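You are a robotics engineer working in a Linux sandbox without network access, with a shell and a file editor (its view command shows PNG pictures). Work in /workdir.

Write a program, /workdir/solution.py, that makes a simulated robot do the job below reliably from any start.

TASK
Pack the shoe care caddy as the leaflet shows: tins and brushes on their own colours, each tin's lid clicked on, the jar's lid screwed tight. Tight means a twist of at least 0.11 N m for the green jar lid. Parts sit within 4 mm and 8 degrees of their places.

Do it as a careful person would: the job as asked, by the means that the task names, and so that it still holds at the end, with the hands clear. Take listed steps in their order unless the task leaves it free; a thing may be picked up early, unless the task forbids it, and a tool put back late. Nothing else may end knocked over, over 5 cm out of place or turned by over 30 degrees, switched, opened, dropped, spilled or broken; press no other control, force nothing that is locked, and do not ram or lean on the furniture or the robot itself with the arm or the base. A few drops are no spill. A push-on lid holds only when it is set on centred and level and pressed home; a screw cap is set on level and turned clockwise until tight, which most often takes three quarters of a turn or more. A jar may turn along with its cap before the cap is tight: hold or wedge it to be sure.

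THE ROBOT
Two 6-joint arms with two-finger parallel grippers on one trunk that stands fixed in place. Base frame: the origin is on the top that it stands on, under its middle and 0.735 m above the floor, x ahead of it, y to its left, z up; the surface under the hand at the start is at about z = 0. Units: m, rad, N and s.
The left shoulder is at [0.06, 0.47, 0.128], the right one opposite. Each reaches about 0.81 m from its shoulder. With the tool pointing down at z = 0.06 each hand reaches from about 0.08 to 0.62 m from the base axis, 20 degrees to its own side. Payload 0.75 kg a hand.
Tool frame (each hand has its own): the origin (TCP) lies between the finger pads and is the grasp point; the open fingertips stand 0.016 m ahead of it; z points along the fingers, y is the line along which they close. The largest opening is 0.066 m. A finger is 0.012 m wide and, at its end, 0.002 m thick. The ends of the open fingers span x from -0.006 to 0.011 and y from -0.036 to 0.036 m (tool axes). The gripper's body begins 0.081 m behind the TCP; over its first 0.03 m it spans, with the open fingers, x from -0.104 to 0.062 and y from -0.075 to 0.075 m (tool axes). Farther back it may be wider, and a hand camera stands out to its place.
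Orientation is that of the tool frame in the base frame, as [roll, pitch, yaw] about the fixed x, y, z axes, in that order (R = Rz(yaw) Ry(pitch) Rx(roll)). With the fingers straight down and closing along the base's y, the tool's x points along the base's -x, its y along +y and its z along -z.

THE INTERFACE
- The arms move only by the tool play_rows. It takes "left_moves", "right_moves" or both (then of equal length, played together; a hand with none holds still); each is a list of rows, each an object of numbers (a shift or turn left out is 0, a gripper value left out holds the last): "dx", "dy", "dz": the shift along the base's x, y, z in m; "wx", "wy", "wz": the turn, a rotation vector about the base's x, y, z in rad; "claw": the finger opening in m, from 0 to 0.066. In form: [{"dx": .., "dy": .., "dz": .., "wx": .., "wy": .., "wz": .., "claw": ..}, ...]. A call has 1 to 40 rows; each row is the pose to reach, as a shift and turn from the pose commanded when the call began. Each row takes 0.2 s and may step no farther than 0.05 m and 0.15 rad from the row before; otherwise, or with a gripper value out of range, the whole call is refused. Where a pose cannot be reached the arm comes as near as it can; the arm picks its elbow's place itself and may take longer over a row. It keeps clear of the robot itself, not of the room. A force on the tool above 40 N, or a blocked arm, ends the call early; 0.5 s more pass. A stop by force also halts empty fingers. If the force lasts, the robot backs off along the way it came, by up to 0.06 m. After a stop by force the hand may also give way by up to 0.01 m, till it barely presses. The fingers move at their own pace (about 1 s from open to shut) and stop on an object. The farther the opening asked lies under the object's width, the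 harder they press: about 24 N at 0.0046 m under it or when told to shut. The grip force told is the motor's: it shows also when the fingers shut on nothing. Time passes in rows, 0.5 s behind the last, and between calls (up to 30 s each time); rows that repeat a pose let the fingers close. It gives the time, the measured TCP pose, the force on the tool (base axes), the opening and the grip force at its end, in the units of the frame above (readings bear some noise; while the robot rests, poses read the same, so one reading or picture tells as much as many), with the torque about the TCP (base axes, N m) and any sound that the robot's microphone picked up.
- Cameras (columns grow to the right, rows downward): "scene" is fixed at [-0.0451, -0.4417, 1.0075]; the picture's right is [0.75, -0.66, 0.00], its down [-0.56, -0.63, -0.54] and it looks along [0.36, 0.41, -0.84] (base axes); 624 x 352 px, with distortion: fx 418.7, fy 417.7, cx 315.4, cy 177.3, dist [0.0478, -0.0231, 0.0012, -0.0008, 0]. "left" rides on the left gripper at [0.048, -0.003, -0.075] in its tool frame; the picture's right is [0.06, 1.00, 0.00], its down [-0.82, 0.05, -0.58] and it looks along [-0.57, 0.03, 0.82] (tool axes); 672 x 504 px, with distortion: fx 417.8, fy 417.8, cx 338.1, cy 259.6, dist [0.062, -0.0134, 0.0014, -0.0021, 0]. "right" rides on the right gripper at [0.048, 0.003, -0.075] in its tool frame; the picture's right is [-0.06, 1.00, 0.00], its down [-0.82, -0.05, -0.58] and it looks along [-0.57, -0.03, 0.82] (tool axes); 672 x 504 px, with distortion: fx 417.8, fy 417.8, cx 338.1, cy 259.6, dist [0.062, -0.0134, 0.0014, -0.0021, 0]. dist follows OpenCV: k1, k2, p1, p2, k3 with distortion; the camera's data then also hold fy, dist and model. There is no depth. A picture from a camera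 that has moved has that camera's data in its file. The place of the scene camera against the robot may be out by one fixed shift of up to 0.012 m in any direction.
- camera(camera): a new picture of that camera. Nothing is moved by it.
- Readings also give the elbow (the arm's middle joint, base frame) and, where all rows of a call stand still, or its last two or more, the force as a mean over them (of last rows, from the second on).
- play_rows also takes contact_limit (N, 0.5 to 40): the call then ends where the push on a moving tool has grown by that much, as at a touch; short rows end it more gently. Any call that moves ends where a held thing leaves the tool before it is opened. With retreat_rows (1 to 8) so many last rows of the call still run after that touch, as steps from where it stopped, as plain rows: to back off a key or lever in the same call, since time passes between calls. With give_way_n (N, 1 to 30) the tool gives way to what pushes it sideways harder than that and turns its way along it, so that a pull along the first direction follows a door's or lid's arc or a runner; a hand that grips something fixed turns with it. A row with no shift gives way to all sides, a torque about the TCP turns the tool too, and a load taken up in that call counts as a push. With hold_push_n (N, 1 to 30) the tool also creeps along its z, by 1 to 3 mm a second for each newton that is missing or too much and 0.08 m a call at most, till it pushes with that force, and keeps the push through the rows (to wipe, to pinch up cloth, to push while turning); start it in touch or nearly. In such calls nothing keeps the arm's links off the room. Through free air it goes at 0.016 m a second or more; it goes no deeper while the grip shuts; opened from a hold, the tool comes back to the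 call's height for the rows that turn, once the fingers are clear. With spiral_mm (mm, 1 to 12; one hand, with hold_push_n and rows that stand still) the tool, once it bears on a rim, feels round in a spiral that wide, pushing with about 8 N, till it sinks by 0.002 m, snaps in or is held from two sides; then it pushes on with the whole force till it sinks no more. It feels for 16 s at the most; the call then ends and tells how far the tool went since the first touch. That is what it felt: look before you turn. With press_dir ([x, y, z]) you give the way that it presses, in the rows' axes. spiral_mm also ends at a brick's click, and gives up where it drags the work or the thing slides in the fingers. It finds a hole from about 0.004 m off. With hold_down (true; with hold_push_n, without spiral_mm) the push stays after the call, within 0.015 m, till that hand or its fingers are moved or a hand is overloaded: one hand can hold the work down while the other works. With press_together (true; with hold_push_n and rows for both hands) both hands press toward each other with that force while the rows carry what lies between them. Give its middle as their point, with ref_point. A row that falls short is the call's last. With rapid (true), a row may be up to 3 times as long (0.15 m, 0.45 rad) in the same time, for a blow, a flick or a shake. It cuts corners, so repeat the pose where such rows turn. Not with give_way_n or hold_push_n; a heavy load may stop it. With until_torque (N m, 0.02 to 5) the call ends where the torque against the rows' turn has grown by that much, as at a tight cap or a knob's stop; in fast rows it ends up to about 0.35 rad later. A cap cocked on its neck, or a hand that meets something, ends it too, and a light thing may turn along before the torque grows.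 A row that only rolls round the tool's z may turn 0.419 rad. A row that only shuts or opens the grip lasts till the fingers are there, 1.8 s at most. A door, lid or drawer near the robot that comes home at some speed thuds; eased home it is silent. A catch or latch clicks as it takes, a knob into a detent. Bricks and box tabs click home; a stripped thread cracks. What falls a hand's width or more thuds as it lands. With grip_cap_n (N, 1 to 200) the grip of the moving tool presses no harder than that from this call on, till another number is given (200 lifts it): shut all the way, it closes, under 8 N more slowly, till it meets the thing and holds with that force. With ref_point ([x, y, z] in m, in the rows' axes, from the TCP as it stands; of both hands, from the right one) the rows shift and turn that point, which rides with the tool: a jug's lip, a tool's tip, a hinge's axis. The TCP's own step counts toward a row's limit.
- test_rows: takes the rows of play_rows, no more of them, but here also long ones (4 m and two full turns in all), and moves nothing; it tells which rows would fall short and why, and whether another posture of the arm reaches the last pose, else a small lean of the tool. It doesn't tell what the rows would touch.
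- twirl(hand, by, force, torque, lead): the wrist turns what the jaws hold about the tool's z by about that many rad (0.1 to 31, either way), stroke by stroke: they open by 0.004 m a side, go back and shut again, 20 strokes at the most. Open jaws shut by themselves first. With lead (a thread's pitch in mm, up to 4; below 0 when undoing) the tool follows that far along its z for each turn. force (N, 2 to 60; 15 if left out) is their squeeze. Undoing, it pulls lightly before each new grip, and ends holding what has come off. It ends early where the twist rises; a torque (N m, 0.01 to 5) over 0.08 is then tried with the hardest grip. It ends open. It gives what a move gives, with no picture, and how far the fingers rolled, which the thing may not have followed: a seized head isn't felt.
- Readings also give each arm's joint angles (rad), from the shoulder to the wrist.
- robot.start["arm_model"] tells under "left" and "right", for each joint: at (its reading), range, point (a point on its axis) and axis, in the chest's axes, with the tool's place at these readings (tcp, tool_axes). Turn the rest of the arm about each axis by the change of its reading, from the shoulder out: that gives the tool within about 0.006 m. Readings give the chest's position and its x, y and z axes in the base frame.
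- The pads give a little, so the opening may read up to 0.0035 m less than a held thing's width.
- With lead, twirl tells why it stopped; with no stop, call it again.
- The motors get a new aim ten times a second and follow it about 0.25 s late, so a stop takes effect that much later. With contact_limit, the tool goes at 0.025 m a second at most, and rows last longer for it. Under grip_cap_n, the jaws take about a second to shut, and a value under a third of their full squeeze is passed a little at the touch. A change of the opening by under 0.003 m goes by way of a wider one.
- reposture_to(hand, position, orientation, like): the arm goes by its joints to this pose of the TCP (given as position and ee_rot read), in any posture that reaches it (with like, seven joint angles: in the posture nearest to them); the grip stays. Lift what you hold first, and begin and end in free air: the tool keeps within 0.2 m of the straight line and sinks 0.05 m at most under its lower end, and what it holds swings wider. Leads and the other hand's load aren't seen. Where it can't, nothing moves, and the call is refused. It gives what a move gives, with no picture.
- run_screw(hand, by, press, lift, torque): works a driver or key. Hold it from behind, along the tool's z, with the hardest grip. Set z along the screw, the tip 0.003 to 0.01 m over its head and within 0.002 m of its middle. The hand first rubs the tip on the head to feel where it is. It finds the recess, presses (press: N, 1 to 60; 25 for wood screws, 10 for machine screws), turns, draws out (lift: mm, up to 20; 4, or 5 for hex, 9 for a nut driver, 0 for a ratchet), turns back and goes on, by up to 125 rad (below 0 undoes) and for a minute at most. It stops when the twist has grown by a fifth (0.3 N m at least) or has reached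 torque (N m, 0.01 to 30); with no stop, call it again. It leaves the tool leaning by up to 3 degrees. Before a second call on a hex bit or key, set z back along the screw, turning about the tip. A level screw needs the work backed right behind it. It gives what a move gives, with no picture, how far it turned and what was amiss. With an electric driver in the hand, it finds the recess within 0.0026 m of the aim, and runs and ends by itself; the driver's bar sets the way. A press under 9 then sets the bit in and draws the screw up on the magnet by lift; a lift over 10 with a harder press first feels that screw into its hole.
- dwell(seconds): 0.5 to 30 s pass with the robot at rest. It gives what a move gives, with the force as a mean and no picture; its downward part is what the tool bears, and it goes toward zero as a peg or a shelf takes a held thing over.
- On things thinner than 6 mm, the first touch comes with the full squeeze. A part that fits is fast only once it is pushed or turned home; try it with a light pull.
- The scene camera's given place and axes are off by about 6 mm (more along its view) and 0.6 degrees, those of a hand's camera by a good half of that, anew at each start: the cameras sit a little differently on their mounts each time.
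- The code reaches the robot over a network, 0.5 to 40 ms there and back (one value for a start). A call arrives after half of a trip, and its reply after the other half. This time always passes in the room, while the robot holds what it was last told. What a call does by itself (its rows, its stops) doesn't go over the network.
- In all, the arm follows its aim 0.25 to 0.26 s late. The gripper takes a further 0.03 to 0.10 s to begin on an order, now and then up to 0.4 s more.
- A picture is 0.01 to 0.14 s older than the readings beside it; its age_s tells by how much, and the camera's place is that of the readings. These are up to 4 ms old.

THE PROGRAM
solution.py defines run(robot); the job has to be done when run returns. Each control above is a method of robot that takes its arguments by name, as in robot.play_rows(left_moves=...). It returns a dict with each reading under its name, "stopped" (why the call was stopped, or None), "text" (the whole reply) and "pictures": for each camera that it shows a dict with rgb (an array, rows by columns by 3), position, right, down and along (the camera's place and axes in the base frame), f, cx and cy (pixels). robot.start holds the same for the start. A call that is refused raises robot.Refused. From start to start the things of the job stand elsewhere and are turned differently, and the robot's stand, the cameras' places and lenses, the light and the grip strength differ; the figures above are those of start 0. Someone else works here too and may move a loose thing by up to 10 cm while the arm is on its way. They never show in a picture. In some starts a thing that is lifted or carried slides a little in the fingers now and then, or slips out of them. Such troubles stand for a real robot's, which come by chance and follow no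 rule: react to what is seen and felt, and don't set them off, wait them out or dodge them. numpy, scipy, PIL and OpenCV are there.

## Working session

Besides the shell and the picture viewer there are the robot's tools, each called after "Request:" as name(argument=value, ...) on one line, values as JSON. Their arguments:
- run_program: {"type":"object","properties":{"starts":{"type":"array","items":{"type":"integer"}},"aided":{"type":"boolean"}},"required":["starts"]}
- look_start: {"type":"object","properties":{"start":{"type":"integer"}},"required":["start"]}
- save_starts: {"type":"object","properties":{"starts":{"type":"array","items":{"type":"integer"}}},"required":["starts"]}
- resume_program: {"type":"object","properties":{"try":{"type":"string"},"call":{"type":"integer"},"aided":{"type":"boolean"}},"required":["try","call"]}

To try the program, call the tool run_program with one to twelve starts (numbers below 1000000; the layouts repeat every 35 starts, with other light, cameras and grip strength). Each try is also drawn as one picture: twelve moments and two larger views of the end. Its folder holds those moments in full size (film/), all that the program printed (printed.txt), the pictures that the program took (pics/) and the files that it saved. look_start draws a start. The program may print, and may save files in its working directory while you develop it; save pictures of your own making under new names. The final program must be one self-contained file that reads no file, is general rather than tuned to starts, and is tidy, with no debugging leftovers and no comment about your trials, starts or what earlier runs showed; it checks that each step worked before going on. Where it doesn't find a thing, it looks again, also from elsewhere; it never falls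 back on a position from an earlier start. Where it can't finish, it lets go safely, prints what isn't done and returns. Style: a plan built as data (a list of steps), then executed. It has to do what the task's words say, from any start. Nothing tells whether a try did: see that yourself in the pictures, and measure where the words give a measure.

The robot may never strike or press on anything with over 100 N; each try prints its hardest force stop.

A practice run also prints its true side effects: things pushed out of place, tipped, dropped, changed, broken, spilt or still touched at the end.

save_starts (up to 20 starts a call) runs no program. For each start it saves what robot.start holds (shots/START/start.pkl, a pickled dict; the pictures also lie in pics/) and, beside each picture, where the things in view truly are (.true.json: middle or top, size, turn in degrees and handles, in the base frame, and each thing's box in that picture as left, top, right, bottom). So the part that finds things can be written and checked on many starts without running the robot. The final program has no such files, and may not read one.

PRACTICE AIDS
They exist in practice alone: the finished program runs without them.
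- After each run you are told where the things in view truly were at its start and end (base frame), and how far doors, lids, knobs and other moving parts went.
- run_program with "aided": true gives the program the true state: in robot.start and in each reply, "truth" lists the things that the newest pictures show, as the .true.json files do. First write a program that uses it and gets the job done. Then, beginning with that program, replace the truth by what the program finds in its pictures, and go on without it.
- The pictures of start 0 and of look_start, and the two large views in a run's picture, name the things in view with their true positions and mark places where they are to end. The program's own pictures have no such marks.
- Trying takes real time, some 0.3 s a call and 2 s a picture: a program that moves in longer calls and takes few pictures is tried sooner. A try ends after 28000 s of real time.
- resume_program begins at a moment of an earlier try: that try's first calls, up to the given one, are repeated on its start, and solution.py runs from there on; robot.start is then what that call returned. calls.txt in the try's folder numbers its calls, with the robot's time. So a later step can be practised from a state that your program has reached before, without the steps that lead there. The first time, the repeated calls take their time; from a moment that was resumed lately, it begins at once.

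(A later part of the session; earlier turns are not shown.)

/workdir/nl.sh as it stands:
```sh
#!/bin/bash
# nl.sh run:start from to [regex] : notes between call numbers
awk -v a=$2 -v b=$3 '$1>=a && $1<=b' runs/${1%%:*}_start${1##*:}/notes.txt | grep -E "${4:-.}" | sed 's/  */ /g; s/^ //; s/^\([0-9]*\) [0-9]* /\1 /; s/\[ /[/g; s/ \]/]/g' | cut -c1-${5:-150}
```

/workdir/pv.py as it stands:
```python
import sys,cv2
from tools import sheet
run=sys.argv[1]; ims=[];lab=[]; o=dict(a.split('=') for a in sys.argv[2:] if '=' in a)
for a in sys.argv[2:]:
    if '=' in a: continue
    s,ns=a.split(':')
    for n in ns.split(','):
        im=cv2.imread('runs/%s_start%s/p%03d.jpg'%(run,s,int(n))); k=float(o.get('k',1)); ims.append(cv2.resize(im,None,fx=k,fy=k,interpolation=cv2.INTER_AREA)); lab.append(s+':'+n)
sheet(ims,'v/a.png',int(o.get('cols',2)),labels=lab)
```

```bash
cd /workdir && cat src/f_find.py src/c1_room.py
```

```text
# ---------------------------------------------------------------- finding things

LEVEL = spread([3 * MM, 3 * MM, 0.2 * MM], [0.003, 0.003, 0.1])
JITTER = spread(MM, 0.003)  # by how much the views of a search may disagree
CLOSE = (14, 10, 7, 5, 3, 2)


def floor_at(points, bodies=()):
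    """Height of the table, the mat, the caddy or the top of one of these bodies under points."""
    floor = np.zeros(points.shape[:-1])
    for part in CADDY.solids:
        low, high = part.corners.min(0), part.corners.max(0)
        floor = np.maximum(floor, high[2] * ((points > low) & (points < high))[..., :2].all(-1))
    for shape, frame in bodies:
        corners = carry(frame, shape.corners)
        low, high = corners.min(0), corners.max(0)
        over = ((points > low) & (points < high))[..., :2].all(-1) & (high[2] > floor) & (high[2] < 0.07)
        over[over] = shape.height(carry(inverse(frame), points[over] * [1, 1, 0] + (high[2] - 4 * MM) * Z)) < 0
        floor[over] = high[2]
    return floor


def guesses(views, kind, bodies, count=2500):
    """Poses in which a thing would rest on the floor and put one of its paints on a pixel that asks for it."""
    dice, shape = np.random.default_rng(len(views)), kind.shape
    paints = np.unique(shape.paints)
    wants = np.array([[(cv2.blur(np.clip(LOG_CHANCES[paint, view.cells] - view.ground, -3, 3), (3, 3)) - 1).clip(0)
                       * view.usable * (view.depth < 0.6) for paint in paints] for view in views])
    if not wants.any():
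        return np.zeros((0, 4, 4))
    sums = np.cumsum(wants / (wants.sum((0, 2, 3), keepdims=True) + 100), dtype=float)
    seen, paint, row, column = np.unravel_index(np.searchsorted(sums, dice.random(count) * sums[-1]), wants.shape)
    axes = about(Z, dice.random(count) * 2 * np.pi) @ dice.choice(kind.rests, count)
    spots, rays = np.zeros((2, count, 3))
    for index, one in enumerate(paints):
        spots[paint == index] = dice.choice(shape.skin[shape.paints == one], (paint == index).sum())
    for index, view in enumerate(views):
        rays[seen == index] = view.rays(2.0 * np.c_[column, row][seen == index])
    spots, eyes = np.einsum('nij,nj->ni', axes, spots), np.array([at(view.eye) for view in views])[seen]
    heights, floor = spots[:, 2] - (axes[:, 2] @ shape.corners.T).min(1), MAT_TOP
    perched = dice.random(count) < 0.25 * bool(bodies)
    floor = np.where(perched, 0.04, floor)
    for _ in range(3):
        places = eyes + rays * ((floor + heights - eyes[:, 2]) / np.minimum(rays[:, 2], -0.05))[:, None] - spots
        floor = np.where(perched, *(floor_at(places + axes @ shape.middle, some) for some in (bodies, ())))
    return pose(places, axes)[(np.abs(places[:, :2]) < [0.39, 0.6]).all(1)]


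def facing(views, shape, frame, most=6):
    """The views that show a thing best."""
    points = carry(frame, shape.skin[::len(shape.skin) // 20])
    worth = np.array([view.shows(points).mean() / size(at(view.eye) - at(frame)) for view in views])
    return [views[index] for index in np.argsort(-worth)[:most] if worth[index] > 0.5]


def laid_flat(kind, frame):
    """The nearest pose in which a thing rests level on the floor."""
    ups = kind.lows @ axes_of(frame).T
    up = ups[ups[:, 2].argmax()]
    if kind.turns == ROUND:
        rests = kind.rests[:, 2, 2]
        level = rests[np.abs(rests - frame[2, 2]).argmin()]
        up = unit(Z - frame[2, 2] * frame[:3, 2]) * np.sqrt(1 - level ** 2) + level * frame[:3, 2]
    middle = carry(frame, kind.shape.middle[None])[0]
    flat = turned(frame, np.r_[0, 0, 0, np.cross(up, Z)], middle)
    return shifted(flat, (floor_at(middle) - carry(flat, kind.shape.corners)[:, 2].min()) * Z)


def tipped(shape, frame, bodies):
    """The pose that a thing takes when it tips off an edge under it; None if it would stay level."""
    tilts = np.multiply.outer(np.arange(0, 26) * DEG, [X, Y, -X, -Y]).reshape(-1, 3)
    frames = turned(frame, np.c_[0 * tilts, tilts], carry(frame, shape.middle[None])[0])
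    points = carry(frames, shape.edges[:, :3])
    rises = (floor_at(points, bodies) - points[..., 2]).max(1)
    best = (rises - 3 * MM * size(tilts)).argmin()
    return shifted(frames[best], rises[best] * Z) if size(tilts[best]) > 2.5 * DEG else None


class Sighting:
    """A pose fitted to the edges in pictures, and how well edges and colours bear it out."""

    def __init__(self, views, shape, frame, doubt, others, reaches=(7, 5, 3, 2, 2), pivot=None):
        self.views = views
        self.frame, _, self.share, self.length = fit_edges(views, shape, frame, doubt, others, pivot, reaches)
        odds, cells = np.array([colour_odds(view, shape, self.frame) for view in views]).T
        self.cells, self.odds = cells.sum(), odds.sum() / (cells.sum() + 30)
        if len(views) > 2 and self.share > 0.25:
            shares = [fit_edges([view], shape, self.frame, JITTER, others, pivot, (4, 2))[2] for view in views]
            self.share = np.average(shares, weights=np.sqrt(cells + 1))
        self.pattern = pattern_merit(views, shape, self.frame) if shape.pattern else 0.0
        self.merit = self.share + 0.2 * min(self.odds, 5 * self.share) + self.pattern


def sight(views, kind, frame, others, spot=0.01, turn=0.4):
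    """Fits a thing by its colours and then by its edges: level, tipped off an edge or, failing that, anyhow."""
    def fitted(frame, shift, tilt, turn):
        frame = climb(lambda frames: sum(colour_match(view, shape, frames, 150)[0] for view in views),
                      frame, spread(shift, [tilt, tilt, turn]), carry(frame, shape.middle[None])[0], 7, 120)[1]
        return Sighting(views, shape, frame, spread(np.minimum(shift, 3 * MM), [tilt, tilt, 0.1]), others)

    shape = kind.shape
    tries = [fitted(frame, [spot, spot, 1e-4], 1e-3, turn)]
    frame = tipped(shape, tries[0].frame, others[2:])
    if frame is not None:
        tries.append(fitted(frame, [3 * MM, 3 * MM, MM], 0.03, 0.1))
    best = max(tries, key=lambda sighting: sighting.merit)
    if best.share < 0.75:
        tries.append(fitted(best.frame, [4 * MM] * 3, 0.12, 0.15))
        tries[-1].merit -= 0.1
        tries.append(Sighting(views, shape, laid_flat(kind, tries[-1].frame), LEVEL, others))
    return max(tries, key=lambda sighting: sighting.merit)


def oddness(shape, frame):
    """What speaks against an attitude: things mostly stand upright, and seldom on their heads."""
    return 0.1 * (frame[2, 2] < 0.9) + 0.1 * (frame[2, 2] < -0.5 and not shape.pattern)


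def sightings(views, kind, others, count):
    """The likeliest few places and ways for a thing to lie."""
    def rate(frames):
        odds, cells = sum(colour_match(view, shape, frames, 60) for view in views)
        return odds / (cells + 5e4 * shape.reach ** 2)

    def apart(frames, frame):
        ends = np.outer([0, max(shape.high[2], 0.03)], Z)
        return size(carry(frames, ends) - carry(frame, ends)).max(-1) > 0.02

    shape, dice, seeds = kind.shape, np.random.default_rng(1), []
    if not views:
        return []
    frames = guesses(views, kind, others[2:])
    for other, place in others:
        frames = frames[other.height(carry(inverse(place) @ frames, shape.middle[None])[:, 0]) > 0]
    merits = rate(frames) if len(frames) else np.zeros(1)
    while len(seeds) < 5 * count and merits.max() != 0 and np.isfinite(merits).any():
        seeds.append(frames[merits.argmax()])
        merits[~apart(frames, seeds[-1])] = -np.inf
    if not seeds:
        return []
    seeds = np.array(seeds)
    for reach in (1, 0.6, 0.3):
        twists = dice.normal(size=(len(seeds), 40, 6)) * [0.008, 0.008, 0, 0, 0, 0.4] * reach
        twists[:, 0] = 0
        frames = turned(seeds[:, None], twists, carry(seeds, shape.middle[None]))
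        merits = rate(frames.reshape(-1, 4, 4)).reshape(len(seeds), -1)
        seeds, merits = frames[np.arange(len(seeds)), merits.argmax(1)], merits.max(1)
    found = []
    while sum(1 if sighting.share > 0.2 else 0.3 for sighting in found) < count and merits.max() > 0.1:
        frame = seeds[merits.argmax()]
        merits[~apart(seeds, frame)] = 0
        best = facing(views, shape, frame)
        if best:
            found.append(sight(best, kind, frame, others, 0.005, 0.2))
    if found and kind.flip is not None:
        best = max(found, key=lambda sighting: sighting.merit - sighting.pattern)
        found.append(sight(best.views, kind, best.frame @ kind.flip, others, 0.003, 0.1))
    for sighting in found:
        sighting.merit -= oddness(shape, sighting.frame)
    for twist in dice.normal(size=(10, 6)) * [0.005, 0.005, 0, 0, 0, 0.15] if found else ():
        best = max(found, key=lambda sighting: sighting.merit)
        if 0.3 < best.share < 0.8:
            frame = turned(laid_flat(kind, best.frame), twist, carry(best.frame, shape.middle[None])[0])
            again = Sighting(best.views, shape, frame, LEVEL, others)
            again.merit -= oddness(shape, frame)
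            if again.merit > best.merit:
                found.append(again)
    return found


def sightings_near(views, shape, frame, others):
    """Fits of a thing in any attitude near a pose, such as askew in a pocket."""
    views, found = facing(views, shape, frame), []
    for reach in (0.1, 0.5, 1) if views else ():
        best = climb(lambda frames: sum(colour_match(view, shape, frames, 200)[0] for view in views), frame,
                     spread(0.015 * reach, 0.35 * reach), carry(frame, shape.middle[None])[0], 12, 200)[1]
        found.append(Sighting(views, shape, best, spread(3 * MM, 0.06), others))
        found[-1].merit -= 0.1
    return found


def follow_up(views, shape, frame, doubt, wide, others, pivot):
    """Fits a thing in close views near where it was; if that leaves doubt, also turned, by its colours or slid lengthwise."""
    def better(start):
        again = Sighting(views, shape, start, doubt, others, CLOSE, pivot)
        turn, was = (size(twist_between(frame, each.frame)[3:]) for each in (again, seen))
        clearly = again.merit > seen.merit + 0.05 + 0.25 * max(turn - was, 0)
        return again if clearly and again.length > 0.85 * seen.length else seen

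    seen = Sighting(views, shape, frame, doubt, others, CLOSE, pivot)
    variances, axes = np.linalg.eigh(wide[3:, 3:])
    for turn in np.array([0.5, -0.5, 1, -1, 1.5, -1.5]) * np.sqrt(variances[-1]):
        if seen.share < 0.68:
            seen = better(turned(frame, np.r_[0, 0, 0, turn * axes[:, -1]], pivot))
    if seen.share < 0.75:
        seen = better(climb(lambda frames: sum(colour_match(view, shape, frames, 500)[0] for view in views),
                            frame, wide, pivot, 10)[1])
    if seen.share < 0.92:
        slides = pose(np.outer(np.arange(-7, 8) * 0.1 * shape.reach, np.eye(3)[(shape.high - shape.low).argmax()]))
        seen = better(max(seen.frame @ slides, key=lambda frame: sum(colour_odds(view, shape, frame)[0] for view in views)))
    return seen


def matched_gain(views):
    """The factors that bring one camera's colours of table, mat and caddy to those of their paints."""
    samples = {'table': [], 'mat': [], 'wood': []}
    for view in views:
        view.depth[:] = np.inf
        shown = np.zeros(view.cells.shape, int)
        for shape in (TABLE, LEAFLET, CADDY):
            paints, front = view.expect(shape, np.eye(4))
            shown[front] = paints[front]
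        for name, colours in samples.items():
            colours.append(view.colours[(shown == list(PAINTS).index(name)) & view.usable & (view.depth < 0.55)][::7])
    return np.exp(np.mean([np.log(0.935 * np.array(PAINTS[name][0]) / np.median(np.vstack(colours), 0))
                           for name, colours in samples.items()], 0))
# ---------------------------------------------------------------- keeping clear

def finger_section(back):
    """Corners of a finger's cross-section, so many mm back from its tip; y counts from the jaw's face."""
    return np.array([[x, y, 16.7 - back] for x in (-2.3 - 0.35 * back, 7.9 + 0.2 * back)
                     for y in (0.5 + 0.1 * back, 2.2 + 0.45 * back)])


def finger_balls(back):
    low, high = finger_section(back)[[0, 3]]
    radius = 0.57 * (high - low)[1]
    return [[x, (low + high)[1] / 2, low[2], radius] for x in np.linspace(low[0] + radius / 2, high[0] - radius / 2, 3)]


FINGER = [np.vstack([finger_section(0), finger_section(52)]) * MM,
          np.vstack([finger_section(50)] + [slab(z, 56, 25, x=1.5, y=17.5) for z in (-46, -56)]) * MM]
FINGER_BALLS = np.vstack([finger_balls(back) for back in (0.5, 4, 8, 13, 20, 29, 40, 52)]
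                         + [[[-13, 19, -50, 16], [16, 19, -50, 16], [-6, 19, -68, 16], [8, 19, -68, 16]]]) * MM
PALM_BALLS = np.array([[x, y, -90, 23] for x in (-12, 10) for y in range(-63, 64, 21)]
                      + [[48, 0, -85, 23], [-13, 0, -115, 38], [-62, 0, -124, 28], [-92, 0, -114, 36],
                         [0, 0, -155, 40], [0, 0, -200, 44]]) * MM
ARM_RADII = np.r_[[0.056] * 4, [0.045] * 5]
ROOMY = 0.03
GUARD = [(0.113, -0.065), (0.084, -0.01)]


def fingers(tool, opening):
    """Corners of the convex pieces of both fingers."""
    return [carry(tool, (corners + Y * opening / 2) * [1, side, 1]) for corners in FINGER for side in (1, -1)]


def hand_balls(opening):
    finger = FINGER_BALLS + [0, opening / 2, 0, 0]
    return np.vstack([finger, finger * [1, -1, 1, 1], PALM_BALLS])


def body_balls(arm, q, hand):
    """Centres (pose, ball, xyz) and radii of the balls that wrap an arm and the given ones at its tool."""
    q = np.atleast_2d(q) + arm.model.offsets
    tool, elbow, wrist = chain(q)
    corner = about(Z, q[:, 0]) @ about(Y, q[:, 1]) @ Z * UPPER_ARM[2]
    links = [0.6 * corner, 0.8 * corner, corner, elbow] + list(np.linspace(elbow, wrist, 7)[1:-1])
    centres = np.concatenate([carry(tool, hand[:, :3]), np.stack(links, 1)], 1) + arm.model.base
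    return centres.astype(np.float32), np.r_[hand[:, 3], ARM_RADII].astype(np.float32)


def gaps_to(bodies, centres, radii):
    """For each pose and each body (a shape and its pose): the room left to the balls, up to ROOMY."""
    gaps = np.full((len(centres), len(bodies)), ROOMY)
    low, high = (np.moveaxis(centres + side * (radii[:, None] + ROOMY), -1, 0).copy() for side in (-1, 1))
    least, most = low.min((1, 2)), high.max((1, 2))
    for index, (shape, frame) in enumerate(bodies):
        middle = frame[:3, :3] @ shape.middle + frame[:3, 3]
        if (np.maximum(middle - most, least - middle) > shape.reach).any():
            continue
        back = inverse(frame)
        for part in shape.solids:
            corners = carry(frame, part.corners)
            start, end = corners.min(0), corners.max(0)
            if (start > most).any() or (end < least).any():
                continue
            near = low[2] < end[2]
            for axis in (0, 1):
                near &= (low[axis] < end[axis]) & (high[axis] > start[axis])
            poses, which = np.nonzero(near)
            if len(poses):
                np.minimum.at(gaps[:, index], poses, part.height(carry(back, centres[poses, which])) - radii[which])
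    return gaps


def gap_between(centres, radii, other_centres, other_radii):
    """For each pose: the room left to one set of balls that stands still."""
    gaps = np.full(len(centres), ROOMY)
    middle = other_centres.mean(0)
    reach = (size(other_centres - middle) + other_radii).max() + ROOMY
    poses, which = np.nonzero(size(centres - middle) - radii < reach)
    if len(poses):
        apart = (cdist(centres[poses, which], other_centres) - other_radii).min(1) - radii[which]
        np.minimum.at(gaps, poses, apart)
    return gaps


def guard_gap(q, hand):
    """For each pose: the room left before the robot bars the hand from its pedestal, which it does by its readings."""
    centres = carry(chain(np.atleast_2d(q))[0], hand[:, :3])
    gaps = [np.maximum(size(centres[..., :2]) - radius, centres[..., 2] - top) for radius, top in GUARD]
    return (np.min(gaps, 0) - hand[:, 3]).min(1).clip(None, ROOMY)


def strain(arm, q):
    """How ill a posture suits fine work: near a joint's end, a straight elbow or a straight wrist; inf if barred."""
    room = np.minimum(q - arm.limits[:, 0], arm.limits[:, 1] - q).min(-1)
    margins = np.stack([room - 0.03, q[..., 2] - STRETCHED - 0.1, q[..., 4] - 0.2], -1)
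    cost = (np.maximum(1 - margins / [0.15, 0.33, 0.5], 0) ** 2).sum(-1) + 0.25 * q[..., 3] ** 2
    return np.where((margins > 0).all(-1), cost, np.inf)


def stride(first, second):
    """Roughly how far the hand or any corner of it travels between two postures."""
    return size((second - first) * LEVERS)


def through(stops, step):
    """Joint angles along straight runs between stops, without the first."""
    return np.vstack([np.linspace(start, end, int(stride(start, end) / step) + 2)[1:]
                      for start, end in zip(stops, stops[1:]) if (start != end).any()] or [stops[-1]])


def foot_height(arm, tool):
    """How high the lowest corner of the held thing is at these poses of the tool."""
    frame, corners = tool @ arm.grip, arm.held.shape.corners
    return frame[..., 2, 3] + (frame[..., 2, :3] @ corners[::len(corners) // 60 + 1].T).min(-1)


def effort(arm, first, second):
    """What a straight run between postures costs: its length, and more the higher a held thing is carried."""
    height = foot_height(arm, arm.tool(np.linspace(first, second, 5))) if arm.held else np.zeros(1)
    return (0.005 + stride(first, second)) * (1 + (height / 0.06) ** 2).mean(0)


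def cheapest(costs):
    """The stops on the cheapest way from a graph's last node but one to its last; none if there is no way."""
    before, order = dijkstra(costs, indices=len(costs) - 2, return_predecessors=True)[1], [-1]
    while before[order[0]] >= 0:
        order.insert(0, before[order[0]])
    return order[1:-1]
```

```bash
cd /workdir && sed -n 80,140p dev0.py; cat ed.py; ls runs/034_start140/state*.pkl | xargs -n1 basename | tr '\n' ' '; ls runs/034_start145/state*.pkl | xargs -n1 basename | tr '\n' ' '; sed -n 275,290p runs/034_start140/calls.txt | cut -c1-120
```

```text
            if r.get('stopped'): say('  STOPPED',r['stopped'][:110])
            if r.get('heard'): say('  SOUND',r['heard'])
            return r
        return call
_run=run
def run(robot):
    W=Watched(robot)
    if len(robot.start.get('pictures') or ())<3:
        W.start=dict(robot.start,arm_model=pickle.load(open('/workdir/shots/35/start.pkl','rb'))['arm_model'],pictures={s:robot.camera(camera=s)['pictures'][s] for s in('left','right')})
        if CFG.get('state'): DEV['state']=pickle.load(open('/workdir/runs/%s_start%s/state%s.pkl'%tuple(CFG['state'].split(':')),'rb'))
    try: _run(W)
    except Exception: say(traceback.format_exc()); raise
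    finally: say('END cpu',time.process_time())
def sub(p,a,b,n=1):
    p='/workdir/src/'+p if '/' not in p else p
    s=open(p).read(); assert s.count(a)>=1,(p,a); assert n!=1 or s.count(a)==1,('many',p,a); open(p,'w').write(s.replace(a,b))
def between(p,a,b,new):
    p='/workdir/src/'+p if '/' not in p else p
    s=open(p).read(); i=s.index(a); j=s.index(b,i+1) if b else len(s); open(p,'w').write(s[:i]+new+s[j:])
state117.pkl state151.pkl state174.pkl state196.pkl state247.pkl state279.pkl state317.pkl state348.pkl state379.pkl state414.pkl state432.pkl state450.pkl state467.pkl state482.pkl state490.pkl state505.pkl state512.pkl state52.pkl state528.pkl state535.pkl state561.pkl state581.pkl state620.pkl state79.pkl state1020.pkl state132.pkl state154.pkl state181.pkl state243.pkl state256.pkl state415.pkl state437.pkl state454.pkl state482.pkl state505.pkl state52.pkl state522.pkl state539.pkl state557.pkl state579.pkl state587.pkl state607.pkl state614.pkl state625.pkl state648.pkl state656.pkl state675.pkl state714.pkl state732.pkl state771.pkl state790.pkl state846.pkl state976.pkl state98.pkl state999.pkl 275 652.4 s play_rows
276 656.9 s play_rows
277 657.0 s camera
278 659.9 s play_rows
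279 659.9 s camera
280 664.5 s play_rows
281 664.5 s camera
282 670.2 s play_rows
283 670.2 s camera
284 678.4 s play_rows
285 683.2 s play_rows
286 683.2 s camera
287 687.4 s play_rows
288 687.5 s camera
289 701.0 s play_rows
290 701.0 s camera
```

```bash
cd /workdir && for s in 134 136 138 141 145; do a=$(grep -m1 "LEG eraser.*home" runs/034_start$s/notes.txt | awk '{print $1}'); b=$(grep -m1 "eraser does not" runs/034_start$s/notes.txt | awk '{print $1}'); echo "== $s"; ./nl.sh 034:$s $a $b "LEG|lower|down|TROUBLE|closed" 110 | head -24; done
```

```text
== 134
161 LEG eraser right 2.08 from [-100.9 -407.1 8.] z [-18. -18.6 -96.6] to home
167 closed 19.10 20.00 21.10
172 lower 38.00 miss [1.3 0.9 -36.1 -26.6 -2.3 1.4] arm [-1.4 -2.6 -1.9]
174 lower 27.00 miss [-1.8 -7.1 -32.8 -81.4 10.4 -6.1] arm [1.8 3. 0.]
176 lower 38.00 miss [0.8 1.2 -39.6 -8. 5.6 -2.7] arm [-1. -1.8 1.4]
178 lower 27.00 miss [-0.9 0.4 -31.2 -1.4 1. 2.2] arm [0.9 -0.4 0.]
180 lower 27.00 miss [-2.9 0.5 -33.2 -6.7 10. 1.6] arm [2.9 -0.5 0.]
182 lower 27.00 miss [-2. 0.2 -33. -12.6 1.1 2.1] arm [2. -0.2 0.]
184 lower 27.00 miss [0.1 -1.6 -30.5 5.8 1.9 -3.2] arm [-0.1 1.6 0.]
186 lower 27.00 miss [0.8 1.8 -30. 40.4 2.6 -6.6] arm [-0.8 -1.8 0.]
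188 down [0.2 -2.3 -25.6 102.6 11.9 -5.]
190 down [0.2 -5.6 -20.1 152. 14.8 -3.2]
192 lower 38.00 miss [3.2 1.5 -38.5 31.9 -4.5 4.5] arm [-2.9 -0.1 1.3]
194 lower 27.00 miss [-0.6 -0.1 -33. -12.3 2.4 2.3] arm [0.6 0.1 0.]
196 lower 27.00 miss [-0.7 0.1 -33.2 -10.3 1.7 5.1] arm [0.7 -0.1 0.]
198 lower 27.00 miss [-1.5 -1.2 -33.2 -12.1 2.2 2.6] arm [1.5 1.2 0.]
200 lower 38.00 miss [1. 2.1 -39.7 43.8 2.8 2.8] arm [-1. 0. 2.1]
202 lower 27.00 miss [-1.2 0.2 -32.2 -5. 7.7 6.3] arm [1.2 -0.2 0.]
204 lower 27.00 miss [0.9 1. -27.9 -1.1 4.1 -5.8] arm [-0.9 -1. 0.]
206 down [-0.2 -5.8 -22.3 -31.4 6. 7.4]
208 down [0.1 10. -28.3 345.6 0.7 17.6]
208 TROUBLE eraser does not go in
== 136
189 LEG eraser right 11.38 from [182.2 -281.5 16.6] z [-41. 46.1 -78.7] to home
195 closed 38.90 40.00 33.20
201 lower 38.00 miss [-2. 3.1 -38.3 7.7 30.4 9.1] arm [1.1 -2.9 0.]
203 lower 38.00 miss [-0.3 -0.1 -37.3 1.5 18.1 3.9] arm [-0.1 0.2 -0.8]
205 lower 27.00 miss [-1.2 0.2 -31.9 -2.1 8.3 -1.] arm [1.2 -0.2 0.]
207 lower 27.00 miss [-0.4 -0.2 -32. 0.8 5.7 -8.3] arm [0.4 0.2 0.]
209 lower 27.00 miss [-0.6 0.3 -31.7 0.6 6.6 -5.6] arm [0.6 -0.3 0.]
211 lower 27.00 miss [0.2 0.4 -31.8 -3.3 2.1 -5.9] arm [-0.2 -0.4 0.]
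213 lower 27.00 miss [-0.5 0.4 -31.8 -4.7 8.6 -5.8] arm [0.5 -0.4 0.]
215 lower 27.00 miss [0.5 -0. -32.1 -4.2 6. 0.3] arm [-0.5 0. 0.]
217 lower 27.00 miss [0.2 0.8 -31.7 -0. 4. -0.6] arm [-0.2 -0.8 0.]
219 lower 27.00 miss [-0.1 0.9 -31.8 -0.6 11.3 -5.1] arm [0.1 -0.9 0.]
221 lower 27.00 miss [-0.3 -0.2 -33.1 -0.1 17.5 -6.3] arm [0.3 0.2 0.]
223 lower 27.00 miss [0.2 0.2 -31.9 2. 1.1 3.5] arm [-0.2 -0.2 0.]
225 lower 27.00 miss [-0.5 -1.2 -33.2 -9.4 21.2 1.9] arm [0.5 1.2 0.]
227 lower 27.00 miss [0.8 0.8 -32.3 1.8 5. 3.4] arm [-0.8 -0.8 0.]
229 lower 27.00 miss [-0.5 0.8 -32.5 9.5 10.9 -10.] arm [0.5 -0.8 0.]
231 lower 27.00 miss [-0.7 -0.7 -33.4 -6. 14.9 0.2] arm [0.7 0.7 0.]
233 lower 27.00 miss [0.4 0.3 -33.1 1.4 12. -3.2] arm [-0.4 -0.3 0.]
235 lower 27.00 miss [0.3 0.1 -32.7 5.8 5. -3.6] arm [-0.3 -0.1 0.]
235 TROUBLE eraser does not go in
== 138
190 LEG eraser right 2.20 from [-127.1 -253.2 8.] z [-25.9 0.9 -96.6] to home
196 closed 19.00 20.00 31.90
201 lower 38.00 miss [2.4 -0.5 -36.8 -2.7 0.5 2.1] arm [-2.9 0.4 -0.3]
203 lower 27.00 miss [-1.4 -1.4 -31.9 -6.8 11. -4.] arm [1.4 1.4 0.]
205 lower 27.00 miss [-0.4 -0.3 -32. -33.7 7.3 5.2] arm [0.4 0.3 0.]
207 lower 27.00 miss [-1.1 0.4 -32.7 -26.3 7.1 1.2] arm [1.1 -0.4 0.]
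209 lower 27.00 miss [-3.1 4.7 -32.5 53.9 16.9 -2.4] arm [2.8 -0.7 0.]
211 lower 38.00 miss [1.4 -0.9 -40.6 -24.4 8.1 -4.1] arm [-1.5 -0.2 2.8]
213 lower 27.00 miss [0.6 -0.3 -32. -0.2 2.8 2.2] arm [-0.6 0.3 0.]
215 lower 27.00 miss [-0.3 2.3 -33.3 12. 5.5 3.6] arm [0.3 -2.3 0.]
217 lower 38.00 miss [1.6 -0.9 -40. -7.9 3.4 -3.2] arm [-1.7 0.9 2.]
219 lower 27.00 miss [-0.1 -2. -31.1 4.5 6. 2.8] arm [0.1 2. 0.]
221 lower 27.00 miss [-0.7 0.4 -31.2 6. 9.7 2.] arm [0.7 -0.4 0.]
223 lower 27.00 miss [-0.3 -1.6 -30.1 -7.4 4.8 -1.4] arm [0.3 1.6 0.]
225 down [-0.3 -1.8 -27.2 48.8 18.6 2.8]
227 down [-0.4 -6. -22.4 64.9 27.6 -2.5]
229 down [-0.7 -9.6 -16.7 86.4 32.4 3.7]
231 down [0.6 9.7 -24.7 608.2 14.8 16.]
231 TROUBLE eraser does not go in
== 141
189 LEG eraser left 4.20 from [-263.4 50.8 8.5] z [-61. 34.8 -71.2] to home
196 closed 39.10 40.00 32.60
201 lower 38.00 miss [1.3 -2.1 -35.8 -6. -3.4 2.6] arm [-1.3 2.1 -2.2]
203 lower 27.00 miss [-15.3 0.1 -31. -34.2 260.2 -7.5] arm [0.1 -1.5 0.]
205 lower 38.00 miss [1. -0.5 -39.5 7.9 -20.2 -12.5] arm [0.7 0.8 -1.9]
207 lower 27.00 miss [-0.2 4.4 -32.7 17.7 9.4 -0.9] arm [0.2 -4.4 0.]
209 lower 38.00 miss [0.3 0.8 -41.4 4.2 -3.4 -4.6] arm [-0.3 -0.7 3.]
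211 lower 27.00 miss [0.2 3.3 -32.9 17.8 13. 2.] arm [-0.2 -3.3 0.]
213 lower 27.00 miss [0.1 -0.8 -32.7 7.2 5.3 6.2] arm [-0.1 0.8 0.]
215 lower 27.00 miss [-2.8 -0.8 -30.7 6.8 12.1 3.] arm [2.8 0.8 0.]
217 lower 27.00 miss [1.7 1.9 -32.6 10.4 10. 1.2] arm [-1.7 -1.9 0.]
219 lower 27.00 miss [0.4 -1.4 -32. 3.9 6.9 -2.6] arm [-0.4 1.4 0.]
221 lower 27.00 miss [-0. 0.2 -34.4 8.9 7. -7.8] arm [0. -0.2 0.]
223 lower 27.00 miss [-0.1 0.2 -31.5 9.1 9.2 2.7] arm [0.1 -0.2 0.]
225 lower 27.00 miss [-0. -1.8 -33.8 1.6 8.1 -3.3] arm [0. 1.8 0.]
227 lower 27.00 miss [0.7 -0.3 -32.4 5.3 3.5 1.6] arm [-0.7 0.3 0.]
229 lower 27.00 miss [0.4 1.1 -32.1 5.6 3.7 5.5] arm [-0.4 -1.1 0.]
231 lower 27.00 miss [-0.5 1.9 -31.7 5.3 12.4 -2.2] arm [0.5 -1.9 0.]
233 lower 27.00 miss [-0.5 2.4 -31.6 15.7 14. 10.5] arm [0.5 -2.4 0.]
235 lower 27.00 miss [0.9 -2.1 -31.6 1.2 2.2 1.4] arm [-0.9 2.1 0.]
237 lower 27.00 miss [0.1 -0.8 -31.5 9.7 8.6 -5.4] arm [-0.1 0.8 0.]
237 TROUBLE eraser does not go in
== 145
181 LEG eraser right 2.01 from [-120.4 -462.3 -0.2] z [-24.7 7.6 -96.6] to home
187 closed 19.10 20.00 31.90
192 lower 38.00 miss [-0.4 2. -37.5 1.8 -3.6 -0.9] arm [0.4 -2. -0.5]
194 lower 27.00 miss [-2.2 -1.1 -33.9 -11.8 11.5 10.3] arm [2.2 1.1 0.]
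196 lower 27.00 miss [-0.8 -1.5 -32.9 -24.2 11. -0.9] arm [0.8 1.5 0.]
198 lower 27.00 miss [0.6 3.2 -32.4 57.8 9.4 0.4] arm [-0.6 -3.2 0.]
200 lower 38.00 miss [0.8 0.6 -39.6 1.5 5.4 2.5] arm [-0.8 -0.3 1.4]
202 lower 27.00 miss [0.6 -2.7 -32.5 -7.9 4.5 3.5] arm [-0.6 2.7 0.]
204 lower 27.00 miss [0.5 -0.4 -31.2 -16.9 5.9 6.4] arm [-0.5 0.4 0.]
206 lower 27.00 miss [-1.8 -0.1 -34.1 -14.8 10.2 -1.] arm [1.8 0.1 0.]
208 lower 27.00 miss [0.9 1.2 -32.2 2.9 5.9 -0.9] arm [-0.9 -1.2 0.]
210 lower 27.00 miss [-1.3 4.1 -34.9 61.8 8.1 0.8] arm [1.4 0. 0.]
212 lower 38.00 miss [1.4 2.6 -39.3 32.1 2.2 -0.7] arm [-1.4 -0.7 1.]
214 lower 27.00 miss [0.4 0.4 -32.3 45.1 4.8 6.2] arm [-0.4 -0.4 0.]
216 lower 27.00 miss [-0.6 1.8 -33.6 25.4 7.1 5.5] arm [0.6 -1.8 0.]
218 lower 27.00 miss [0.6 0. -32.9 0.5 -3. -0.7] arm [-0.6 -0. 0.]
220 lower 27.00 miss [-0.4 -0.1 -32.6 -6.5 2. 3.1] arm [0.4 0.1 0.]
220 TROUBLE eraser does not go in
```

```bash
cd /workdir && cat > q4.py <<'EOF'
import glob,re,numpy as np,sys
np.set_printoptions(precision=1,suppress=True,linewidth=200)
rows=[]
for d in sorted(glob.glob('runs/03[0134]_start*')):
    cur=None
    for l in open(d+'/notes.txt'):
        w=l.split()
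        if len(w)>3 and w[2]=='LEG':
            cur=dict(d=d[5:],arm=w[4],t=[],n=w[0]) if w[3]=='eraser' and l.strip().endswith('home') else None
            if cur: rows.append(cur)
        elif cur and w[2]=='closed': cur['w']=float(w[4])
        elif cur and w[2]=='lower' and w[3]=='27.00':
            cur['t'].append(np.array(re.findall(r'miss \[(.*?)\]',l)[0].split(),float))
        elif cur and w[2]=='TROUBLE': cur['bad']=1; cur=None
for r in sorted(rows,key=lambda r:(r.get('w',0),r['arm'])):
    if r['t']: print(r['d'],r['n'],r['arm'],r['w'],len(r['t']),'BAD' if r.get('bad') else r['t'][-1])
EOF
python3 q4.py; python3 pv.py 034 136:$(./nl.sh 034:136 203 235 held | sed 's/.* p\([0-9]*\) .*/\1/' | sed -n '1p;3p;12p' | tr '\n' ',' | sed 's/,$//') 141:$(./nl.sh 034:141 203 237 held | sed 's/.* p\([0-9]*\) .*/\1/' | sed -n '12p') 145:$(./nl.sh 034:145 194 220 held | sed 's/.* p\([0-9]*\) .*/\1/' | sed -n '13p') 138:$(./nl.sh 034:138 194 220 held | sed 's/.* p\([0-9]*\) .*/\1/' | sed -n '7p') cols=3
```

```text
030_start100 187 right 20.0 4 [  0.8   0.8 -28.4   4.4   4.6  -0.7]
030_start103 181 right 20.0 2 [  0.2   0.  -28.7  -4.3  -0.8  -5.9]
030_start104 175 right 20.0 7 [  0.2  -0.4 -29.1  -5.2   2.2  -3.2]
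030_start107 132 right 20.0 4 [  0.5   0.6 -29.5  -3.4   2.7  -0.6]
030_start108 168 right 20.0 1 [ -0.1   0.4 -26.4  -2.7   4.    2.9]
030_start109 198 right 20.0 5 [ -0.6   0.6 -27.7 -10.    6.1   2.4]
030_start110 314 right 20.0 4 [  0.6   0.8 -28.   -2.    3.2  -1.5]
030_start111 193 right 20.0 2 [  0.5   0.2 -28.3  -6.3   3.9   5.7]
031_start113 169 right 20.0 2 [  1.1  -0.6 -26.7  -7.4   3.3  -5.7]
031_start115 149 right 20.0 6 [  0.5  -0.3 -29.   -7.2   4.2   0.8]
031_start116 162 right 20.0 4 [  0.8  -0.8 -28.8  -4.5   4.1  -4.2]
031_start118 272 right 20.0 2 [  0.1   0.4 -29.7  -3.6   6.3  -2. ]
031_start119 212 right 20.0 2 [ -0.6  -0.6 -29.6 -30.3  -1.3   2.7]
031_start120 162 right 20.0 5 [  0.5  -0.5 -29.4 -10.2   4.2  -1.7]
031_start121 304 right 20.0 5 [  0.8   0.1 -28.7  -5.1  -5.4  -0.7]
031_start122 177 right 20.0 3 [  0.5  -0.6 -28.5  -1.    8.4  -0.5]
031_start123 154 right 20.0 2 [  0.7   0.3 -27.7  -1.1   4.8   1.3]
033_start125 144 right 20.0 3 [  0.2  -0.  -26.9  -7.9   0.7   0.1]
033_start126 184 right 20.0 16 BAD
033_start126 237 right 20.0 4 [  0.5  -0.  -27.3  -0.6   3.5  -0.4]
033_start127 129 right 20.0 3 [  0.6   0.3 -28.3  -6.7   3.9   0.3]
033_start128 226 right 20.0 5 [ -0.1  -0.8 -30.3  -1.4   4.7  -1.1]
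033_start129 164 right 20.0 2 [  1.2   0.8 -24.8   2.9   0.8  -1.9]
033_start130 181 right 20.0 2 [  0.5  -1.  -28.2  -6.2   4.2   1.3]
033_start131 169 right 20.0 4 BAD
033_start131 224 right 20.0 3 [  0.3   1.1 -27.5  15.9   9.8   5.9]
033_start132 166 right 20.0 2 [  0.7   0.5 -25.3  -4.2   3.5  -3.7]
033_start133 155 right 20.0 2 [  0.3   0.3 -26.9   9.1   2.2  -0.3]
033_start134 165 right 20.0 2 [  0.6  -0.1 -27.9  -1.1  -8.1   0.4]
033_start135 178 right 20.0 4 [  0.7  -0.8 -27.6  -6.3   3.4   1.9]
034_start134 161 right 20.0 11 BAD
034_start134 246 right 20.0 2 [ -0.3   0.6 -27.8  -2.8   8.4   0.4]
034_start138 190 right 20.0 9 BAD
034_start138 257 right 20.0 13 [ -0.8  -0.  -30.2  -6.6   1.7   3. ]
034_start138 311 right 20.0 3 [  0.6  -0.5 -26.2   0.3   3.   -5.5]
034_start139 164 right 20.0 2 [ -0.6  -0.7 -28.8  -5.    2.3  -6.7]
034_start142 135 right 20.0 2 [ -0.1   0.7 -25.5  -5.3  -1.    2.6]
034_start143 164 right 20.0 2 [  0.1  -1.2 -29.8 -34.4   7.6  -0.5]
034_start144 143 right 20.0 1 [  0.2  -0.6 -24.8  -1.5   2.5  -2.9]
034_start145 181 right 20.0 12 BAD
034_start145 373 right 20.0 9 [  0.7   0.7 -26.2  -3.    5.6  -6.6]
034_start146 165 right 20.0 4 [  1.   -0.8 -27.1  -1.3   2.4  -2.5]
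030_start106 189 left 40.0 3 [  0.1  -1.5 -25.7  -2.   12.    0.5]
031_start112 183 left 40.0 3 [ -0.5  -2.1 -28.4   1.5  -0.6   0.4]
034_start136 262 left 40.0 6 BAD
034_start136 318 left 40.0 8 [  1.1  -0.3 -29.    8.9 -22.3  -2.1]
034_start141 189 left 40.0 16 BAD
030_start101 187 right 40.0 2 [  0.5   0.7 -26.2   2.9   4.2   0.7]
030_start102 416 right 40.0 2 [  0.   -0.5 -26.6   1.2   5.1  -3.7]
030_start105 153 right 40.0 3 [  0.8   0.6 -21.4   6.2  -2.9  -1.3]
031_start114 161 right 40.0 4 [  0.5  -0.2 -28.3  -2.8   8.1  -2.2]
031_start117 165 right 40.0 7 [  1.    0.8 -26.7   4.7   2.7   1.2]
033_start136 190 right 40.0 2 [  0.9   0.7 -25.9   0.1   0.2   1. ]
034_start136 189 right 40.0 16 BAD
034_start137 185 right 40.0 4 [  0.3  -1.4 -27.1  -6.4   6.   -2.2]
034_start140 151 right 40.0 2 [ -0.2  -0.3 -26.   -3.2   3.4   0.6]
034_start141 287 right 40.0 5 [  1.   -0.1 -28.9  -0.7   3.1   2.6]
```

View /workdir/v/a.png

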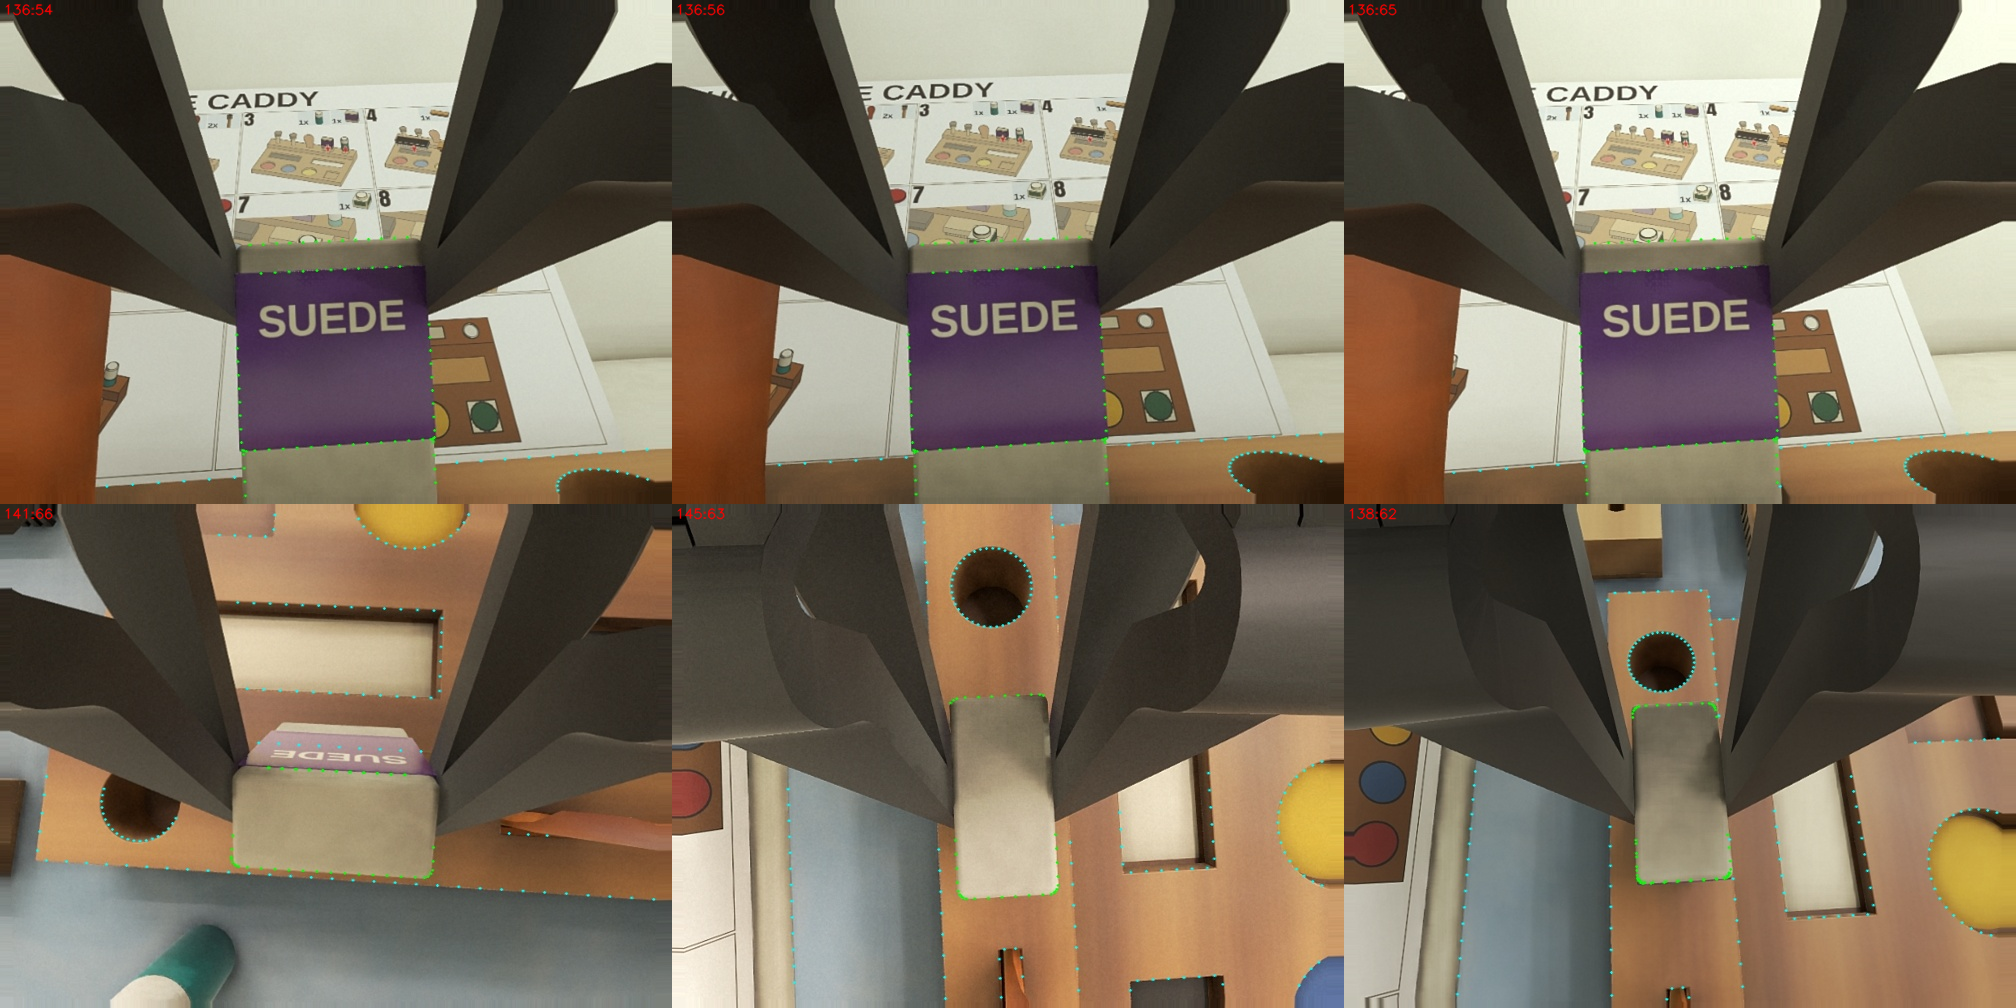

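```bash
cd /workdir && cat > q5.py <<'EOF'
import glob,re,numpy as np,sys,collections
np.set_printoptions(precision=1,suppress=True,linewidth=200)
R=collections.defaultdict(list)
for d in sorted(glob.glob('runs/03[0134]_start*')):
    name=None; seq=None
    def flush(ok):
        global seq
        if seq and len(seq)>1: R[name].append((ok,d[5:],[round(-s[2],1) for s in seq],[int(np.hypot(s[3],s[4])) for s in seq]))
        seq=None
    for l in open(d+'/notes.txt'):
        w=l.split()
        if len(w)<3: continue
        if w[2]=='LEG': name=' '.join(w[3:w.index('left' if 'left' in w else 'right')]).split()[-1] if l.strip().endswith('home') else None
        elif name and w[2]=='lower':
            flush(False); seq=[np.array(re.findall(r'miss \[(.*?)\]',l)[0].split(),float)]
        elif name and w[2]=='down' and seq: seq.append(np.array(re.findall(r'\[(.*?)\]',l)[0].split(),float))
        elif name and w[2]=='refit': flush(True)
        elif w[2]=='TROUBLE': flush(False); name=None
for n in ('eraser','stick','dauber','horn'):
    ok=[r for r in R[n] if r[0]]
    print(n,len(ok),'first progress',np.sort([r[2][0]-r[2][1] for r in ok])[:14])
    for r in R[n]:
        if not r[0] or r[2][0]-r[2][1]<7: print('   ',r)
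EOF
python3 q5.py
```

```text
eraser 49 first progress [ 2.7  9.7 11.1 11.4 11.6 11.7 11.7 12.  12.6 12.9 13.  13.3 13.5 13.8]
    (False, '033_start131', [np.float64(29.9), np.float64(22.8), np.float64(15.4), np.float64(24.4)], [53, 139, 158, 685])
    (False, '034_start134', [np.float64(30.0), np.float64(25.6), np.float64(20.1)], [40, 103, 152])
    (False, '034_start134', [np.float64(27.9), np.float64(22.3), np.float64(28.3)], [4, 31, 345])
    (False, '034_start136', [np.float64(28.6), np.float64(26.4), np.float64(22.1), np.float64(24.6)], [15, 20, 30, 346])
    (False, '034_start138', [np.float64(30.1), np.float64(27.2), np.float64(22.4), np.float64(16.7), np.float64(24.7)], [8, 52, 70, 92, 608])
    (True, '034_start138', [np.float64(30.2), np.float64(27.5), np.float64(19.2), np.float64(16.6), np.float64(15.2)], [6, 38, 71, 92, 114])
stick 48 first progress [12.3 12.3 12.6 12.6 13.1 13.3 13.5 13.6 13.7 13.7 13.7 14.  14.1 14.2]
    (False, '034_start137', [np.float64(30.1), np.float64(32.0), np.float64(32.0)], [71, 145, 163])
dauber 97 first progress [ 6.3  7.9  8.9  9.5 10.  10.  10.5 10.6 10.8 10.8 10.9 11.  11.  11.2]
    (False, '031_start112', [np.float64(29.7), np.float64(28.9), np.float64(29.7)], [31, 51, 56])
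    (True, '034_start142', [np.float64(28.4), np.float64(22.1), np.float64(8.0), np.float64(-0.2)], [28, 54, 47, 52])
horn 48 first progress [ 9.7 10.  10.6 11.5 11.9 12.  12.3 12.4 12.5 12.6 12.6 12.7 12.7 12.7]
```

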